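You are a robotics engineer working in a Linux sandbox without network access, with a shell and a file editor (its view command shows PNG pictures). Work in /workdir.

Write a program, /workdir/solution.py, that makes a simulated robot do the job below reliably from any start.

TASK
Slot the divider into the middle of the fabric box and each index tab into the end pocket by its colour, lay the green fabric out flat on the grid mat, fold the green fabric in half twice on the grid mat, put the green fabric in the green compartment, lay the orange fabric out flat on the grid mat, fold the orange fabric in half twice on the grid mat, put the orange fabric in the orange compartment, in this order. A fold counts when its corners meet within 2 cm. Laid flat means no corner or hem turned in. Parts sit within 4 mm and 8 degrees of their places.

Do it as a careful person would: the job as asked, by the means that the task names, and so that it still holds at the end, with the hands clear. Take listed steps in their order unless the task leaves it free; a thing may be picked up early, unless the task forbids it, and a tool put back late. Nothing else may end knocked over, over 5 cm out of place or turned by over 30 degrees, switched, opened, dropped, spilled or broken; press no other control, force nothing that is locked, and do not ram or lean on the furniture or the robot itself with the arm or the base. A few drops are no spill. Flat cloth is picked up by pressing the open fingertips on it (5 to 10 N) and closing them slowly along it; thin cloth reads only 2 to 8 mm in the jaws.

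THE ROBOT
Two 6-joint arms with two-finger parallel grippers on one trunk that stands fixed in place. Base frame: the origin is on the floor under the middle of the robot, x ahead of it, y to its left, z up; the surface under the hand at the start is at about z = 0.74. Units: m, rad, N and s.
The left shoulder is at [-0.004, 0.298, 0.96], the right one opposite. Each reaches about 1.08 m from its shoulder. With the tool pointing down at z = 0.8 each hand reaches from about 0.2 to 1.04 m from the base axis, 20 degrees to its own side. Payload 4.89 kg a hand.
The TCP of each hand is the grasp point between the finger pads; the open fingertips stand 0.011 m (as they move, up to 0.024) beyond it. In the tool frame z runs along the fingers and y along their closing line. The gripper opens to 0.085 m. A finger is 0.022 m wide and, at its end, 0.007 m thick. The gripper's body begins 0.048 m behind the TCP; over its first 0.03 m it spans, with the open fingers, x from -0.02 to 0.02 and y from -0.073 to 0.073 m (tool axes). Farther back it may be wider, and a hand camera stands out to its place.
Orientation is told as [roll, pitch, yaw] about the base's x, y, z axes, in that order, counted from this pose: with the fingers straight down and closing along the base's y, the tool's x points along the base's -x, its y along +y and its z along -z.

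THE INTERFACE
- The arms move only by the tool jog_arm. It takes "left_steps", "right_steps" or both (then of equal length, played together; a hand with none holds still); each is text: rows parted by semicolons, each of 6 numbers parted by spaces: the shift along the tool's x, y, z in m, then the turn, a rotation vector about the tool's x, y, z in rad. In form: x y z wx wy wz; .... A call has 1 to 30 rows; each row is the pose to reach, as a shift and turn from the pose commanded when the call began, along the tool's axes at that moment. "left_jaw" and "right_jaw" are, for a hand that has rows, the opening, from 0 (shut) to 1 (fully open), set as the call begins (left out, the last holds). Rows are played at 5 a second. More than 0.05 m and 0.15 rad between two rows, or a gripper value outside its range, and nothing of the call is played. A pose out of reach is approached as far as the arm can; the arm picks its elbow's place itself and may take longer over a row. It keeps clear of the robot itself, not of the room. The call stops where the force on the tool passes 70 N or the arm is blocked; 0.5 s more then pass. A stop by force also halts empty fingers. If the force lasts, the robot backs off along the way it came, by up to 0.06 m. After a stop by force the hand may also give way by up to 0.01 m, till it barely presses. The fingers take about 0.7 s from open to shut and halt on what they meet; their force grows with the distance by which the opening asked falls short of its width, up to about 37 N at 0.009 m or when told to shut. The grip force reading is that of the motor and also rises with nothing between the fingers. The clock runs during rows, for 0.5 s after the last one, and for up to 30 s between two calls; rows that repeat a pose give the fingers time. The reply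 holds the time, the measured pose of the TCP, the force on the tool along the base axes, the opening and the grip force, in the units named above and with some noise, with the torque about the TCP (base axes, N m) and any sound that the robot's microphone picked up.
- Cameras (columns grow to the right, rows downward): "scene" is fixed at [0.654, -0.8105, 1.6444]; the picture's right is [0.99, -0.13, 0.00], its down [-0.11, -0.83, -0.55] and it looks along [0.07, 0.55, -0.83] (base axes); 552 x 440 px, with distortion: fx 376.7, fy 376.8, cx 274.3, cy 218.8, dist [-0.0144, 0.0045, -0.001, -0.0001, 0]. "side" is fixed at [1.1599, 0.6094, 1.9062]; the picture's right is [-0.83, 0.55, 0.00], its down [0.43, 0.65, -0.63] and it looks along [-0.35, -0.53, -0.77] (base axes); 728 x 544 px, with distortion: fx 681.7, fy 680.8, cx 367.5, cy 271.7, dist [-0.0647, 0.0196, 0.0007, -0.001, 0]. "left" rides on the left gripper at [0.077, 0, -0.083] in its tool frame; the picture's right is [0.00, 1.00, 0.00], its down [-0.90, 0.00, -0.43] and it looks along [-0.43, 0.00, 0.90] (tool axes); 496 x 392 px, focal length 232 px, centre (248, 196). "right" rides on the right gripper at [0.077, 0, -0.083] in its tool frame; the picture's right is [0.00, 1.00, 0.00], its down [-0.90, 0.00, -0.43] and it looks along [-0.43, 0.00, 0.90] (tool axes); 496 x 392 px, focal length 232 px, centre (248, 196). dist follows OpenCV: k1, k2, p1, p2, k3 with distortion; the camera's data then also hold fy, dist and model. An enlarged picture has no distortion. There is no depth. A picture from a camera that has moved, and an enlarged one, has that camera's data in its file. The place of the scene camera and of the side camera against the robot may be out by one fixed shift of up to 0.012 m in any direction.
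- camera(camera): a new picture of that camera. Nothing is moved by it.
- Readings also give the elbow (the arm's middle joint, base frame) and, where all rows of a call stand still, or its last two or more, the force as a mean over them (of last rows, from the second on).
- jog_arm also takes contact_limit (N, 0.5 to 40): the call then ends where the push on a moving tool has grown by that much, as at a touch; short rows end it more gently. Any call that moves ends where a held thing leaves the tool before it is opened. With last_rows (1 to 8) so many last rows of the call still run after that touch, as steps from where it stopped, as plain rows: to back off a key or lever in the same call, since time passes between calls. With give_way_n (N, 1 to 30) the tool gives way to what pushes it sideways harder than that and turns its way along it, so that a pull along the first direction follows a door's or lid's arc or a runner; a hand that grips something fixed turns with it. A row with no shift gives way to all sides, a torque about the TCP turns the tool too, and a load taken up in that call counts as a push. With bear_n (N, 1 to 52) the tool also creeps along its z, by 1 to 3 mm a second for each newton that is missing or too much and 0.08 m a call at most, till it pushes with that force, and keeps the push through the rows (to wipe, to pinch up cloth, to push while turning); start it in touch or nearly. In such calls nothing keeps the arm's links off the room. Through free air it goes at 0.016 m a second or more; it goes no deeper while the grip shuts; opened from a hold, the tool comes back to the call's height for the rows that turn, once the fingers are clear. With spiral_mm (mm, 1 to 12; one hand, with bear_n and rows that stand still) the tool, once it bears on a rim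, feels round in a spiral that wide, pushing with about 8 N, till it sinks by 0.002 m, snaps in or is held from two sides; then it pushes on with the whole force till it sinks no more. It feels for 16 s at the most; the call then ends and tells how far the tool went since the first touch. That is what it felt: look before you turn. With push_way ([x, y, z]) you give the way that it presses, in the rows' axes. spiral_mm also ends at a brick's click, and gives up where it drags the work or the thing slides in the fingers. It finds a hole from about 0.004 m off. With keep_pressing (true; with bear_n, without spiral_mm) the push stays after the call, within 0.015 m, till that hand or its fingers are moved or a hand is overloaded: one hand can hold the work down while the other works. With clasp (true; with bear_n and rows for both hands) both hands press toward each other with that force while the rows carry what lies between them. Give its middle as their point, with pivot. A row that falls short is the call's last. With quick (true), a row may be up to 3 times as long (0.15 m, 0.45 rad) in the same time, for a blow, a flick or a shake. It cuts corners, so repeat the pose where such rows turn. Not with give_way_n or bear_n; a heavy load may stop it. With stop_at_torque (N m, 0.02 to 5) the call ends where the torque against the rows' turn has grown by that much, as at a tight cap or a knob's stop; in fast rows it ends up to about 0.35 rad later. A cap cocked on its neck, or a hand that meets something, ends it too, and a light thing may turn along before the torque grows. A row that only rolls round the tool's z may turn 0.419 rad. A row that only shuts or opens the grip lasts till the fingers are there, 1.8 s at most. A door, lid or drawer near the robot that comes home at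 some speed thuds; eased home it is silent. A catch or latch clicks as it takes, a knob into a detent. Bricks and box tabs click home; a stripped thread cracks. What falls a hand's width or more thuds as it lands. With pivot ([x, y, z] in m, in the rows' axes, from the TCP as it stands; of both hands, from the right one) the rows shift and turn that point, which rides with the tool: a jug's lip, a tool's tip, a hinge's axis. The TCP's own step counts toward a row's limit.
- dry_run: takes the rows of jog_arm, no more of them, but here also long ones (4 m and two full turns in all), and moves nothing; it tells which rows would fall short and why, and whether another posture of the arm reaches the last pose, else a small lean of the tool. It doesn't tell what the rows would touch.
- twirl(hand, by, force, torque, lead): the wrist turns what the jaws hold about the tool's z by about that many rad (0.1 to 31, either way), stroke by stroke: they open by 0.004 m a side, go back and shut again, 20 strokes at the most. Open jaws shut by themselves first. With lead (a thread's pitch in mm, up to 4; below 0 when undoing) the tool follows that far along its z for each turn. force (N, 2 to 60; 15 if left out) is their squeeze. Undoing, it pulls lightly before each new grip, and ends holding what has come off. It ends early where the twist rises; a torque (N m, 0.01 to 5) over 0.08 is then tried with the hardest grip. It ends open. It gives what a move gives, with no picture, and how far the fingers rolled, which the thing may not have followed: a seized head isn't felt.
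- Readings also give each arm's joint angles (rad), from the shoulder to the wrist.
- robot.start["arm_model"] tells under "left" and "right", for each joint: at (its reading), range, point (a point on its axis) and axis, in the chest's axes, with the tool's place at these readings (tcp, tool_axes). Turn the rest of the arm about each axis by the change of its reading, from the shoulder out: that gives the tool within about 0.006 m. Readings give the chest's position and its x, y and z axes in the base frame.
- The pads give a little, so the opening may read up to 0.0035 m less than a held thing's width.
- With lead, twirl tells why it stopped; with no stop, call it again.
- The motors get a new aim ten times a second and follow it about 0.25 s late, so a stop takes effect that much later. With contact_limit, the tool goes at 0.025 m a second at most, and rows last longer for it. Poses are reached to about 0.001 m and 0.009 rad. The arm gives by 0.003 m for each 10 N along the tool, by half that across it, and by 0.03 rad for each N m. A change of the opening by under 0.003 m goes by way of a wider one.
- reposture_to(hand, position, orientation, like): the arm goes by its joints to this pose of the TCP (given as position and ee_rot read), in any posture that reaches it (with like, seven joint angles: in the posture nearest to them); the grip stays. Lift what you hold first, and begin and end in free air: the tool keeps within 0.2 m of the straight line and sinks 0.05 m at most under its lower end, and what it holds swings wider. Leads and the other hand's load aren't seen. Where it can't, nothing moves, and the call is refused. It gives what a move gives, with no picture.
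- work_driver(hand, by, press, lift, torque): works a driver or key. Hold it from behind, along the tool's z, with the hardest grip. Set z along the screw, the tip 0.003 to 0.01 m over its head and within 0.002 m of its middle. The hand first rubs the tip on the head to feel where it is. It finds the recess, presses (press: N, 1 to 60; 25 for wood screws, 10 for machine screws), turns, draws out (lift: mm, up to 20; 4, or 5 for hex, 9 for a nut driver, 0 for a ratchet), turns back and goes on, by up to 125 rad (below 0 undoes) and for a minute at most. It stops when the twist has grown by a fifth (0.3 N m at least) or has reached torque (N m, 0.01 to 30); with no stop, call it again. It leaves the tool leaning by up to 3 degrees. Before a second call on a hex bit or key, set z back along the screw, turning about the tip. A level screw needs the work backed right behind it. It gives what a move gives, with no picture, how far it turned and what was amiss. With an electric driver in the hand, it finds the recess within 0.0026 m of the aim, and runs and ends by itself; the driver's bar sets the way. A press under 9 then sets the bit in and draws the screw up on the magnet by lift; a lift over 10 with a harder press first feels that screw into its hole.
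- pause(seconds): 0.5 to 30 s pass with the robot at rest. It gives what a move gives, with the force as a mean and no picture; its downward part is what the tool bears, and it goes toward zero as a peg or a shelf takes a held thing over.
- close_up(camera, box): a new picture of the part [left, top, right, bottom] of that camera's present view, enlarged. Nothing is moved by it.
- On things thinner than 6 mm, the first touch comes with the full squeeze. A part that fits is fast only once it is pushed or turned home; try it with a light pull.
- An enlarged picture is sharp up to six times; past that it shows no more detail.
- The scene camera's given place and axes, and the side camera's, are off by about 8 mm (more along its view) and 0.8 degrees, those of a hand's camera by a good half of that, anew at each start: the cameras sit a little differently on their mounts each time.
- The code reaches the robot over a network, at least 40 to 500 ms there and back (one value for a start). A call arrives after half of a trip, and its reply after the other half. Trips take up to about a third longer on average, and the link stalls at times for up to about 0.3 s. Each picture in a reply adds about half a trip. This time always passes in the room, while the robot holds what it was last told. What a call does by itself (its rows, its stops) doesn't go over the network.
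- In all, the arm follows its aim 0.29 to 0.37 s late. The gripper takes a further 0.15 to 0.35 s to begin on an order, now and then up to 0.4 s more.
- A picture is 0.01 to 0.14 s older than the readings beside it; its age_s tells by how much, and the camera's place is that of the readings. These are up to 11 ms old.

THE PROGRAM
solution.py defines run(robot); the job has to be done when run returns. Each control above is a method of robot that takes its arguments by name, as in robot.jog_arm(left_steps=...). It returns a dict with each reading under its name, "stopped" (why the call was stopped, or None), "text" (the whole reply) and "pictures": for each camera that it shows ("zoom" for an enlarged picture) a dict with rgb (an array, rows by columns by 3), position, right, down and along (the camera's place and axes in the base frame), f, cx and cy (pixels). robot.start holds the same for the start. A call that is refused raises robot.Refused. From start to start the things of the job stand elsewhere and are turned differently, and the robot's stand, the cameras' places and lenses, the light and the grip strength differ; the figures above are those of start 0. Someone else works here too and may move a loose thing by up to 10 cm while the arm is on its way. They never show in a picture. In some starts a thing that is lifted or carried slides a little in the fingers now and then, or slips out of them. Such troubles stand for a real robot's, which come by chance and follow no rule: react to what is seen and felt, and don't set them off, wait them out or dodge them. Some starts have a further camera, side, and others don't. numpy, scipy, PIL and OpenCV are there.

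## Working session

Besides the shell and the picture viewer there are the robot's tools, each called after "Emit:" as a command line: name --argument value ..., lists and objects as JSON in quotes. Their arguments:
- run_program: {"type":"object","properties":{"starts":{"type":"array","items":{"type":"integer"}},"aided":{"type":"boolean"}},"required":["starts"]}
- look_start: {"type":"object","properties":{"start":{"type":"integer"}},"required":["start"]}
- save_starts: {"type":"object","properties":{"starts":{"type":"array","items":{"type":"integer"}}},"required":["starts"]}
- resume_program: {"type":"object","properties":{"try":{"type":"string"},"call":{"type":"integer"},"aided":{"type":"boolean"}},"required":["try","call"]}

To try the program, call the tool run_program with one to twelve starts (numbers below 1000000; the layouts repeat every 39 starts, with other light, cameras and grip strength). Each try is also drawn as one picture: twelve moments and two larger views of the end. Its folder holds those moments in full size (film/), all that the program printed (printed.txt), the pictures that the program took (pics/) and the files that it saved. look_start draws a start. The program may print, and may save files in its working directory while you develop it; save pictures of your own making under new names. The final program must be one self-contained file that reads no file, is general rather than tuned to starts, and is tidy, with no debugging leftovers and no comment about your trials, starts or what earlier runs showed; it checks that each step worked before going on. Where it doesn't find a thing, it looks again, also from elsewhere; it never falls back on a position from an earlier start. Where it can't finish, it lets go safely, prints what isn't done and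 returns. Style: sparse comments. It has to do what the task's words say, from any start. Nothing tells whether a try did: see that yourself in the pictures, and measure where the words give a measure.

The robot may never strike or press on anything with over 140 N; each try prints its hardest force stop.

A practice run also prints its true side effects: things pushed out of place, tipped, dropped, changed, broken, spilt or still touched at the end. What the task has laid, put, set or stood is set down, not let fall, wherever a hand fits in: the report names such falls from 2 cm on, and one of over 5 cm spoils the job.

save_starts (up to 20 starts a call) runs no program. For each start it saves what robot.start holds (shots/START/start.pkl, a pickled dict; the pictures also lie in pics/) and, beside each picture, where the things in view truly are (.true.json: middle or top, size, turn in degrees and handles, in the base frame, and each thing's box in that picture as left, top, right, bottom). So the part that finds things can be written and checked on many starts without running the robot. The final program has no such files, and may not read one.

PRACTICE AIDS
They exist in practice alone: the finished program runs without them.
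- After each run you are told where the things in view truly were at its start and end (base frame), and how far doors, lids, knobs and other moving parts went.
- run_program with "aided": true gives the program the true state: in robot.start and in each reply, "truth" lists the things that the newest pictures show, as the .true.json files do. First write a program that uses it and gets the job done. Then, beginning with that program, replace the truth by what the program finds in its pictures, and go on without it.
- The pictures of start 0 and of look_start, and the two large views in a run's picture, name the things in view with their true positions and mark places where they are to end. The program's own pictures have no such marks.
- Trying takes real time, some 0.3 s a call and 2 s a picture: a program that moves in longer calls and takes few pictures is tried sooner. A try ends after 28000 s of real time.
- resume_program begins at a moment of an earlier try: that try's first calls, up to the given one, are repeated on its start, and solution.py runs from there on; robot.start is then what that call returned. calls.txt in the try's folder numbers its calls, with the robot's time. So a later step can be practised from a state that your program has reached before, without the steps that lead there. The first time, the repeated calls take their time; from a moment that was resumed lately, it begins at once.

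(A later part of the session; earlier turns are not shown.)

```bash
cd /workdir; ls -l --time-style=full-iso runs/027_start*/notes.txt | awk '{print $7,$9}' | sort | cut -c1-8,19-; for s in 4 5 9 11; do echo "== $s"; grep -E "DROPPED|located|fetch|drag|TROUBLE|FAILED|SEATED|Error|OFF" runs/027_start$s/notes.txt | sed 's/array//; s/the //' | cut -c1-130 | head -42; done
```

```text
07:35:11 runs/027_start1/notes.txt
07:36:07 runs/027_start6/notes.txt
07:39:30 runs/027_start7/notes.txt
07:42:55 runs/027_start0/notes.txt
07:50:06 runs/027_start10/notes.txt
07:52:18 runs/027_start2/notes.txt
07:52:50 runs/027_start14/notes.txt
07:53:39 runs/027_start3/notes.txt
07:59:31 runs/027_start11/notes.txt
08:05:07 runs/027_start5/notes.txt
08:16:37 runs/027_start4/notes.txt
08:31:42 runs/027_start9/notes.txt
== 4
[43 98 #14] DROPPED brown (([12., -6., 63.]), 17)
[81 232 #33] located brown [86. 80. 40.] [0.   0.11 0.99] 0.94 ('err', ([ 84.,  74., -24.]), 17)
[91 266 #34] TROUBLE fingers missed the divider
[149 499 #63] located brown [  60. -612.   29.] [0.03 0.04 1.  ] 0.61 ('err', ([ -42., -607.,  -25.]), 17)
[159 522 #64] TROUBLE fingers missed the divider
[211 724 #90] located brown [15. -6. 61.] [-0.29 -0.01  0.96] 0.82 ('err', ([ 0., -0., -1.]), 17)
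[234 768 #95] SEATED brown
[249 801 #98] OFF right 0.0129 0.004 None
[250 802 #98] OFF right 0.0259 0.004 None
[256 814 #100] DROPPED green (([-118.,  -21.,    8.]), 90)
[262 824 #103] located green [-116.  -23.    9.] [-0.  1.  0.] 0.94 ('err', ([-0., -1.,  0.]), 90)
[262 824 #103] fetch right 0.056 True [-1. -3.  0.]
[285 883 #107] located green [ -33. -266.   -2.] [-0.  1.  0.] 2.23 ('err', ([ 1., -0., -0.]), 90)
[354 1018 #122] TROUBLE green index tab does not go into its seat
[356 1022 #122] OFF left 0.0678 0.670 None
[368 1045 #127] located green [-117.  -15.    8.] [ 0.  1. -0.] 0.98 ('err', ([ 1.,  0., -1.]), 90)
[368 1045 #127] fetch right 0.05 True [ 0. -2.  1.]
[391 1102 #131] located green [ -42. -264.    0.] [-0. -1.  0.] 2.24 ('err', ([ 1., -1.,  0.]), 90)
[391 1102 #131] fetch right 0.05 True [0. 5. 0.]
[414 1154 #135] located green [ -39. -264.    1.] [-0.  1.  0.] 2.25 ('err', ([ 1., -0.,  0.]), 90)
[437 1210 #140] SEATED green
[458 1252 #145] DROPPED orange (([224., -30.,   2.]), 90)
[464 1262 #148] located orange [226. -29.   0.] [-0. -1. -0.] 1.99 ('err', ([ 0.,  0., -2.]), 90)
[464 1262 #148] TROUBLE orange index tab cannot be gripped where it is
[474 1294 #153] located orange [226. -30.   1.] [-0. -1.  0.] 2.17 ('err', ([ 0.,  0., -2.]), 90)
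[474 1294 #153] TROUBLE orange index tab cannot be gripped where it is
[484 1330 #158] located orange [226. -29.   1.] [-0. -1.  0.] 2.12 ('err', ([ 0.,  1., -2.]), 90)
[484 1330 #158] TROUBLE orange index tab cannot be gripped where it is
[494 1366 #163] located orange [226. -29.   0.] [-0.  1. -0.] 2.10 ('err', ([ 1.,  0., -2.]), 90)
[494 1366 #163] TROUBLE orange index tab cannot be gripped where it is
[504 1399 #168] located orange [226. -29.   0.] [ 0. -1. -0.] 2.16 ('err', ([ 0.,  1., -2.]), 90)
[504 1399 #168] TROUBLE orange index tab cannot be gripped where it is
[514 1433 #173] located orange [226. -30.   1.] [0. 1. 0.] 2.15 ('err', ([ 0.,  0., -2.]), 90)
[514 1433 #173] TROUBLE orange index tab cannot be gripped where it is
[524 1468 #178] located orange [226. -29.  -0.] [-0. -1.  0.] 2.17 ('err', ([ 0.,  0., -2.]), 90)
[524 1468 #178] TROUBLE orange index tab cannot be gripped where it is
[534 1503 #183] located orange [226. -29.  -0.] [-0. -1.  0.] 2.16 ('err', ([ 0.,  0., -2.]), 90)
[534 1503 #183] TROUBLE orange index tab cannot be gripped where it is
[544 1536 #188] located orange [226. -30.   1.] [-0. -1.  0.] 2.18 ('err', ([ 0.,  0., -2.]), 90)
[544 1536 #188] TROUBLE orange index tab cannot be gripped where it is
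[554 1571 #193] located orange [226. -28.  -0.] [-0. -1.  0.] 2.10 ('err', ([ 0.,  1., -2.]), 90)
[554 1571 #193] TROUBLE orange index tab cannot be gripped where it is
== 5
[44 75 #14] DROPPED brown (([ 1., -2., 52.]), 3)
[98 259 #41] located brown [ 89. -85.  49.] [ 0.1 -0.   1. ] 0.75 ('err', ([ 74., -95.,  -3.]), 3)
[108 278 #42] TROUBLE fingers missed the divider
[160 450 #68] located brown [  86. -610.   30.] [ 0.1  -0.67  0.74] 0.60 ('err', ([ -13., -614.,  -17.]), 3)
[160 450 #68] drag right [ 108. -622.   56.] [-65. 146.   1.] 0.0 0.0
[241 717 #106] located brown [ 8.  5. 50.] [ 0.05 -0.    1.  ] 0.67 ('err', ([ 7.,  6., -2.]), 3)
[263 751 #111] SEATED brown
[284 789 #116] DROPPED green (([-141.,  -37.,   35.]), 0)
[290 798 #119] located green [-141.  -38.   35.] [-0.01  0.06  1.  ] 0.89 ('err', ([ 0.,  0., -2.]), 0)
[328 860 #128] SEATED green
[349 893 #133] DROPPED orange (([179., -92.,  23.]), 90)
[355 901 #136] located orange [181. -90.  22.] [-1.    0.01  0.01] 1.70 ('err', ([ 0.,  1., -3.]), 90)
[355 901 #136] fetch right 0.004 False [-9.  0. 12.]
[377 948 #140] located orange [ -23. -258.    2.] [-0.  1.  0.] 2.26 ('err', ([-0.,  1.,  0.]), 90)
[424 1023 #151] TROUBLE seat of the orange index tab is out of reach
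[440 1054 #156] located orange [ -19. -260.   26.] [-0. -0.  1.] 1.59 ('err', ([-0.,  1., -1.]), 0)
[462 1093 #161] SEATED orange
== 9
[43 76 #14] DROPPED brown (([ 79., -12.,  33.]), 90)
[49 85 #17] located brown [ 83. -12.  32.] [ 0.29 -0.96 -0.01] 1.91 ('err', ([ 1.,  0., -2.]), 90)
[49 85 #17] fetch left 0.066 True [-1.  4.  0.]
[71 137 #20] located brown [ -20. -291.    0.] [0. 1. 0.] 1.49 ('err', ([ 2., -1., -2.]), 90)
[115 221 #28] SEATED brown
[130 250 #31] OFF right 0.0178 0.009 None
[131 251 #31] OFF right 0.0303 0.009 None
[137 261 #33] DROPPED green (([-301., -107., -738.]), 90)
[185 398 #57] located green [-35. -53.  12.] [ 0.   -0.99 -0.16] 0.67 ('err', ([272.,  18., 749.]), 90)
[185 398 #57] drag left [-31. -53.  11.] [-50.  63.   1.] 0.12 1.6
[242 542 #83] located green [-139.  -57.   53.] [0.15 0.97 0.19] 0.67 ('err', ([169.,  30., 789.]), 90)
[253 571 #84] TROUBLE fingers missed the green index tab
[307 717 #111] located green [-137.  -53.   27.] [ 0.03 -0.86 -0.51] 0.65 ('err', ([203.,  31., 763.]), 90)
[307 717 #111] drag right [-137.  -57.   29.] [44. 55.  1.] 0.0 0.0
[366 856 #138] located green [-30. -49.  22.] [ 0.59 -0.81  0.02] 0.65 ('err', ([310.,  22., 759.]), 90)
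[366 856 #138] drag right [-29. -44.  22.] [-63.  50.   1.] 0.0 0.0
[435 1033 #170] located green [-34. -50.  10.] [-0.07  1.    0.01] 0.64 ('err', ([306.,  22., 747.]), 90)
[435 1033 #170] drag left [-34. -54.  10.] [-55.  44.   1.] 0.12 1.6
[492 1172 #196] located green [-140.  -56.   44.] [ 0.12 -0.99 -0.06] 0.65 ('err', ([200.,  28., 781.]), 90)
[492 1172 #196] fetch right 0.05 True [ 0. -1.  2.]
[503 1193 #197] TROUBLE fingers missed the green index tab
[555 1323 #223] located green [-139.  -50.   16.] [-0.26  0.96  0.04] 0.68 ('err', ([230.,  29., 752.]), 90)
[555 1323 #223] drag right [-140.  -55.   16.] [45. 53.  1.] 0.0 0.0
[614 1480 #250] located green [-26.  57.  12.] [-0.02 -1.    0.01] 0.80 ('err', ([351., 126., 747.]), 90)
[614 1480 #250] drag left [-26.  61.  12.] [-122.  104.    3.] 0.12 1.6
[618 1496 #250] OFF left 0.0290 0.081 stopped in row 27 (left hand): force on the tool passed its limit at 73 N (the readings are 
[633 1528 #257] located green [-156.  122.    8.] [ 0.01 -1.   -0.04] 1.22 ('err', ([227., 201., 741.]), 90)
[633 1528 #257] fetch right 0.056 True [0. 5. 0.]
[644 1554 #258] TROUBLE fingers missed the green index tab
[652 1570 #262] located green [-97. 161.   7.] [-0.01 -0.99  0.12] 0.89 ('err', ([255., 302., 743.]), 90)
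[652 1570 #262] fetch left 0.05 True [ 0.  2. -1.]
[662 1596 #262] TROUBLE fingers missed the green index tab
[708 1705 #285] located green [-136.   -4.    7.] [-0.  1. -0.] 0.67 ('err', ([192., 145., 744.]), 90)
[708 1705 #285] fetch right 0.056 True [ 1. -3.  0.]
[709 1710 #285] OFF right 0.1604 1.066 None
[709 1710 #285] TROUBLE an arm fell short
[769 1864 #315] located green [-125. -629.   20.] [ 0.02 -0.07 -1.  ] 0.71 ('err', ([ 109., -475.,  765.]), 90)
[779 1883 #316] TROUBLE fingers missed the green index tab
[779 1883 #316] FAILED green fingers missed the green index tab
[783 1889 #318] TROUBLE rack is out of reach
[791 1910 #322] TROUBLE rack is out of reach
[799 1931 #326] TROUBLE rack is out of reach
== 11
[42 72 #14] DROPPED brown (([ 222., -259.,   40.]), 0)
[48 80 #17] located brown [ 225. -264.   38.] [0.02 0.01 1.  ] 1.10 ('err', ([ 2., -4.,  0.]), 0)
[70 129 #22] SEATED brown
[91 168 #27] DROPPED green (([-87., -37.,  31.]), 90)
[97 177 #30] located green [-86. -40.  31.] [-1.    0.07  0.02] 0.97 ('err', ([-1., -1., -1.]), 90)
[97 177 #30] fetch right 0.004 False [-6.  0.  0.]
[119 229 #34] located green [ -38. -253.   -1.] [0. 1. 0.] 2.20 ('err', ([-1., -2., -0.]), 90)
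[119 229 #34] fetch left 0.05 True [ 0. -5.  0.]
[129 262 #34] TROUBLE fingers missed the green index tab
[145 298 #42] located green [ -48. -347.   -3.] [-0. -1. -0.] 2.11 ('err', ([-1., -2., -1.]), 90)
[210 401 #57] TROUBLE green index tab does not go into its seat
[212 404 #57] OFF left 0.0719 0.717 None
[224 424 #62] located green [-175.   -2.   49.] [ 0. -0.  1.] 1.06 ('err', ([-1., -2., -3.]), 0)
[224 424 #62] SEATED green
[245 467 #67] DROPPED orange (([178.,  -0.,  59.]), 56)
[251 476 #70] located orange [178.  -2.  55.] [ 0.83 -0.01 -0.56] 1.74 ('err', ([-0., -2., -3.]), 56)
[251 476 #70] fetch right 0.004 False [ 7.  0. 15.]
[261 505 #71] TROUBLE fingers missed the orange index tab
[271 521 #76] located orange [178.  -1.  56.] [-0.82 -0.   -0.57] 1.67 ('err', ([-1., -2., -3.]), 55)
[271 521 #76] drag right [178.   3.  89.] [ 57. -70.  -1.] 0.6 0.0
[288 567 #82] located orange [179.   2.  55.] [-0.56 -0.04  0.83] 1.70 ('err', ([-0.,  2., -4.]), 55)
[288 567 #82] drag right [180.   3.  90.] [ 63. -78.  -1.] 0.6 0.0
[305 615 #88] located orange [179.  -1.  56.] [ 0.83  0.02 -0.56] 1.77 ('err', ([-0., -2., -3.]), 56)
[305 615 #88] drag right [180.   3.  89.] [ 63. -78.  -1.] 0.6 0.0
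[322 665 #94] located orange [179.  -1.  56.] [ 0.83  0.04 -0.56] 1.81 ('err', ([-2., -1., -3.]), 56)
[322 665 #94] drag right [180.   4.  90.] [ 63. -78.  -1.] 0.6 0.0
[339 713 #100] located orange [179.  -1.  56.] [ 0.83  0.05 -0.56] 1.79 ('err', ([-2., -1., -3.]), 56)
[339 713 #100] drag right [181.   4.  90.] [ 63. -78.  -1.] 0.6 0.0
[356 762 #106] located orange [180.  -1.  56.] [-0.83  0.04  0.56] 1.81 ('err', ([-1., -2., -3.]), 56)
[356 762 #106] drag right [181.  -0.  87.] [ 57. -70.  -1.] 0.6 0.0
[373 810 #112] located orange [180.  -1.  56.] [-0.82  0.05  0.57] 1.81 ('err', ([-1., -2., -3.]), 56)
[373 810 #112] drag right [181.  -0.  87.] [ 57. -70.  -1.] 0.6 0.0
[390 852 #118] located orange [180.  -1.  56.] [-0.83 -0.05 -0.56] 1.84 ('err', ([-1., -2., -3.]), 56)
[390 852 #118] drag right [182.   3.  90.] [ 57. -70.  -1.] 0.6 0.0
[407 895 #124] located orange [179.  -1.  56.] [ 0.83  0.06 -0.55] 1.78 ('err', ([-2., -2., -2.]), 56)
[407 895 #124] drag right [181.   4.  90.] [ 63. -78.  -1.] 0.6 0.0
[424 943 #130] located orange [180.  -1.  56.] [-0.83 -0.05 -0.56] 1.80 ('err', ([-1., -2., -3.]), 56)
[424 943 #130] drag right [182.   3.  90.] [ 57. -70.  -1.] 0.6 0.0
[441 988 #136] located orange [179.  -1.  56.] [ 0.83  0.05 -0.56] 1.79 ('err', ([-2., -1., -3.]), 56)
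[441 988 #136] drag right [181.   4.  90.] [ 63. -78.  -1.] 0.6 0.0
[446 1010 #136] FAILED orange orange index tab does not sit in its seat
```

```bash
cd /workdir; grep -A14 "located green" runs/027_start1/notes.txt | cut -c1-200 | head -18; tail -22 runs/027_start11/notes.txt | cut -c1-200
```

```text
[101 178 #30] located green [-166.    4.   75.] [-0.97  0.16 -0.16] 1.10 ('err', array([ 3.,  4., -4.]), 0)
[103 194 #31] last look green [-0.   0.3  0.1] 0.09
[103 194 #31] last look green [-0.1 -0.  -0.7] 0.13
[109 202 #31] gripped 0.004 [-0.7  0.4  0.6] 56.0
[114 210 #32] register right [ 2.1 -1.  -1.5] 0.59
[115 210 #33] register left [-0.7  1.8  2.3] 0.96
[115 210 #33] gauge [-0.5 -0.1 -2.3] [0.8 2.  0.3] [-179.9    3.1   68.2] 0.70
[119 217 #33] lower [ 0.8 -0.6 11.4] [-0.4 -0.7  1. ] stopped in row 12 (right hand): the force on the tool changed by as much as was asked; the commanded pose now lies on the row's line, as far along
[120 218 #33] lower [-0.5 -0.2 11.7] [ 0.7 -0.3  0.8] stopped in row 4 (right hand): the force on the tool changed by as much as was asked; the commanded pose now lies on the row's line, as far along 
[123 222 #34] register right [-0.6  0.2  0.4] 0.80
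[124 222 #35] register left [0.  1.7 1.8] 0.90
[124 222 #35] gauge [-1.6 -0.4 -0. ] [ 0.3 -0.  -0.6] [-177.3    1.1   21. ] 0.69
[124 222 #35] SEATED green
[124 222 #35] === slot orange
[128 231 #37] inspect orange [0.92 0.29 0.   0.  ] (array([ 0.9577, -0.1997,  0.7726]), 57, array([ 0., -0.,  1.]))
[367 792 #109] search orange [ 1.026  -0.0518] [0.48 0.86 1.43] [(0.0, 0.39), (0.94, 1.31), (0.95, 1.31), (0.17, 0.59), (0.21, -0.29)]
[373 810 #112] search orange [0.9803 0.0266] [0.41 1.11 1.51] [(0.0, 0.4), (0.82, 1.13), (0.96, 1.23), (0.13, 0.6)]
[373 810 #112] located orange [180.  -1.  56.] [-0.82  0.05  0.57] 1.81 ('err', array([-1., -2., -3.]), 56)
[373 810 #112] drag right [181.  -0.  87.] [ 57. -70.  -1.] 0.6 0.0
[384 837 #115] search orange [ 1.0261 -0.0518] [0.42 0.77 1.42] [(0.0, 0.39), (0.14, 0.79), (0.92, 1.37), (0.24, 0.57), (0.1, -0.33)]
[390 852 #118] search orange [0.9804 0.0266] [0.42 0.87 1.54] [(0.0, 0.42), (0.21, 0.9), (0.97, 1.31), (0.11, 0.54)]
[390 852 #118] located orange [180.  -1.  56.] [-0.83 -0.05 -0.56] 1.84 ('err', array([-1., -2., -3.]), 56)
[390 852 #118] drag right [182.   3.  90.] [ 57. -70.  -1.] 0.6 0.0
[401 878 #121] search orange [ 1.026  -0.0518] [0.41 0.97 1.48] [(0.0, 0.39), (0.75, 1.29), (0.94, 1.41), (0.21, 0.54), (0.17, -0.3)]
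[407 895 #124] search orange [0.9803 0.0265] [0.42 0.85 1.56] [(0.0, 0.42), (0.29, 0.64), (0.87, 1.25), (0.12, 0.61)]
[407 895 #124] located orange [179.  -1.  56.] [ 0.83  0.06 -0.55] 1.78 ('err', array([-2., -2., -2.]), 56)
[407 895 #124] drag right [181.   4.  90.] [ 63. -78.  -1.] 0.6 0.0
[418 925 #127] search orange [ 1.0303 -0.0601] [0.49 0.93 1.36] [(0.0, 0.49), (0.36, 0.64), (0.74, 1.3), (0.21, 0.6), (0.09, -0.34)]
[424 943 #130] search orange [0.9816 0.0309] [0.57 1.19 1.5 ] [(0.18, 0.52), (0.96, 1.35), (0.94, 1.33), (0.11, 0.58)]
[424 943 #130] located orange [180.  -1.  56.] [-0.83 -0.05 -0.56] 1.80 ('err', array([-1., -2., -3.]), 56)
[424 943 #130] drag right [182.   3.  90.] [ 57. -70.  -1.] 0.6 0.0
[435 972 #133] search orange [ 1.0261 -0.0519] [0.45 1.13 1.49] [(0.0, 0.45), (0.9, 1.35), (0.94, 1.37), (0.15, 0.55), (0.11, -0.3)]
[441 988 #136] search orange [0.9805 0.0267] [0.41 0.61 1.48] [(0.0, 0.4), (0.17, 0.41), (0.94, 1.25), (0.17, 0.48)]
[441 988 #136] located orange [179.  -1.  56.] [ 0.83  0.05 -0.56] 1.79 ('err', array([-2., -1., -3.]), 56)
[441 988 #136] drag right [181.   4.  90.] [ 63. -78.  -1.] 0.6 0.0
[446 1010 #136] FAILED orange the orange index tab does not sit in its seat
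[450 1016 #138] DONE
```

```bash
cd /workdir && wc -l src/*.py && cat mk.sh && cat body_full25.py && cat src/dev.py
```

```text
   297 src/00_core.py
   306 src/10_vision.py
   191 src/20_solids.py
   136 src/22_loose.py
   284 src/30_cloth.py
   127 src/35_cell.py
   509 src/38_fitter.py
   504 src/40_fabric.py
    70 src/dev.py
    59 src/dev2.py
  2483 total
cat src/[0-9]*.py src/dev.py body.py > solution.py
python3 -m py_compile solution.py
def chain(robot):
    CAP[0]=950
    cell=Cell(robot); cell.find_mat(); f=Fitter(cell)
    for name in ('brown','green','orange'):
        try: f.slot(name)
        except Trouble as t: note('FAILED',name,t)
    note('RIGID DONE')
    for colour in ('green','orange'): Fabric(cell,colour).put_away()
    note('ALL DONE')
    for colour in ('green','orange')*3:
        if cell.body.now['time']>CAP[0]-120: break
        fab=Fabric(cell,colour); fab.tried(fab.fetch_back,fab.look_in().middle); cell.find_heap=lambda c:cell.mat.p
        fab.put_away()
def run(robot):
    try: chain(robot)
    except TimeUp: note('TIME UP')
    except Exception: note(traceback.format_exc())
    savelog()

import os, pickle, time, sys, traceback
START=int(os.getcwd().split('start')[-1].split('_')[0]) if 'start' in os.getcwd() else 0
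np.set_printoptions(precision=4,suppress=True,linewidth=200)
LOG=[]; T0=time.time(); BODY=[]
def note(*a):
    with open('notes.txt','a') as f: print('[%d %.0f #%d]'%(BODY[0].robot._n if BODY else 0,BODY[0].now['time'] if BODY else 0,len(LOG)),*a,file=f)
_init=Body.__init__
TRUTH=[None]
class Spy:
    def __init__(s,r): s.r=r
    def __getattr__(s,k):
        f=getattr(s.r,k)
        if k not in('camera','close_up'): return f
        def g(**a):
            x=f(**a); TRUTH[0]=x.get('truth'); return x
        return g
def init(s,r): _init(s,Spy(r)); BODY[:]=[s]
Body.__init__=init
_look=Eyes.look
def look(self,camera,points=None,margin=0.02,tag=''):
    v=_look(self,camera,points,margin); d=dict(v.__dict__); d['known']={}; f=sys._getframe(1)
    if f.f_code.co_name=='look_down': tag='slant' if np.any(f.f_locals['slant']) else 'survey'
    while f.f_code.co_name in('view_of','<listcomp>','look_down'): f=f.f_back
    LOG.append(dict(truth=TRUTH[0],tag=tag or f.f_code.co_name,cam=camera,view=d,colour=getattr(f.f_locals.get('self'),'colour',None),name=f.f_locals.get('name'),pic=dict(rgb=v.rgb),read={k:x for k,x in self.body.now.items() if k not in('pictures','text')}))
    v.index=len(LOG)-1
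    return v
Eyes.look=look
_fit=fit
def fit(views,shape,frame,spread,reaches,others=()):
    r=_fit(views,shape,frame,spread,reaches,others); nm=lambda s:([k for k in PARTS if PARTS[k] is s]+['box']*(s is BOX)+[s.bounds])[0]
    if views and hasattr(views[-1],'index'): LOG[views[-1].index].setdefault('fits',[]).append(dict(views=[(v.index,v.p,v.R) for v in views],shape=nm(shape),guess=frame.pose,spread=spread,reaches=reaches,others=[(nm(s),f.pose) for s,f in others],got=r[0].pose,share=r[1]))
    return r
def savelog(): pickle.dump(LOG,open('log.pkl','wb'))
def thing(tr,name):
    for t in tr or []:
        if t['name']==name: return t
def mark(x,key='grips'):
    for e in LOG[::-1]:
        if e['tag']=='survey': e[key]=x; break
_play=Body.play
def play(self,paths,jaws=None,**o):
    r=_play(self,paths,jaws,**o)
    for h,pa in paths.items():
        p,R=self.pose(h); dp=norm(p-pa[-1][0]); dr=norm(rotvec(R.T@pa[-1][1]))
        if 'contact_limit' not in o and (r or ((dp>0.008 or dr>0.04) and 'bear_n' not in o)): note('OFF',h,'%.4f %.3f'%(dp,dr),r)
    return r
Body.play=play

CAP=[1e9]
class TimeUp(Exception): pass
def gaps(colour,folds):
    t=thing(TRUTH[0],colour+' fabric')
    if not t or 'corners' not in t: return None
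    c=np.array(t['corners']); D=np.linalg.norm(c[:,None]-c,axis=2)*1000
    if folds==0: return np.array([D[i,(i+1)%4] for i in range(4)]+[D[0,2],D[1,3],(t['top_z']-.74)*1000]).round()
    if folds==1: return np.array(min([D[0,1],D[2,3]],[D[1,2],D[3,0]],key=sum)).round()
    return np.array([D.max(),D[0,1],D[2,3],D[1,2],D[3,0]]).round()
def report(f,c,folds):
    g=gaps(f.colour,folds)
    if folds==3:
        t=thing(TRUTH[0],f.colour+' fabric'); LOG[-1]['floor']=f.floor().pose
        note('STOWED',f.colour,g,t and ((f.floor().local(t['centre'])*1000).round(),(f.floor().local(t['corners']).mean(0)*1000).round(),t['top_z']),(c.sides*1000).round(),'%.2f'%c.fill,c.is_neat())
    elif folds: note('FOLD%d'%folds,f.colour,g,(np.r_[c.misfit(*FOLDED[folds]),c.peak()]*1000).round(),c.is_folded(*FOLDED[folds]))
    else: note('cloth %.4f'%c.area,*(((np.array(c.faults())*1000).round(),'FLAT'*bool(f.is_flat(c))) if c.area>.045 else ()))
    mark(folds,'folds')
    if folds==0 and not f.is_flat(c) and f.body.now['time']>CAP[0]: raise TimeUp()
def truly(f,name,frame):
    t=thing(TRUTH[0],NAMES[name])
    return t and ('err',(1000*(frame.place(PARTS[name].middle)-t['centre'])).round(),t['tilt'])
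```

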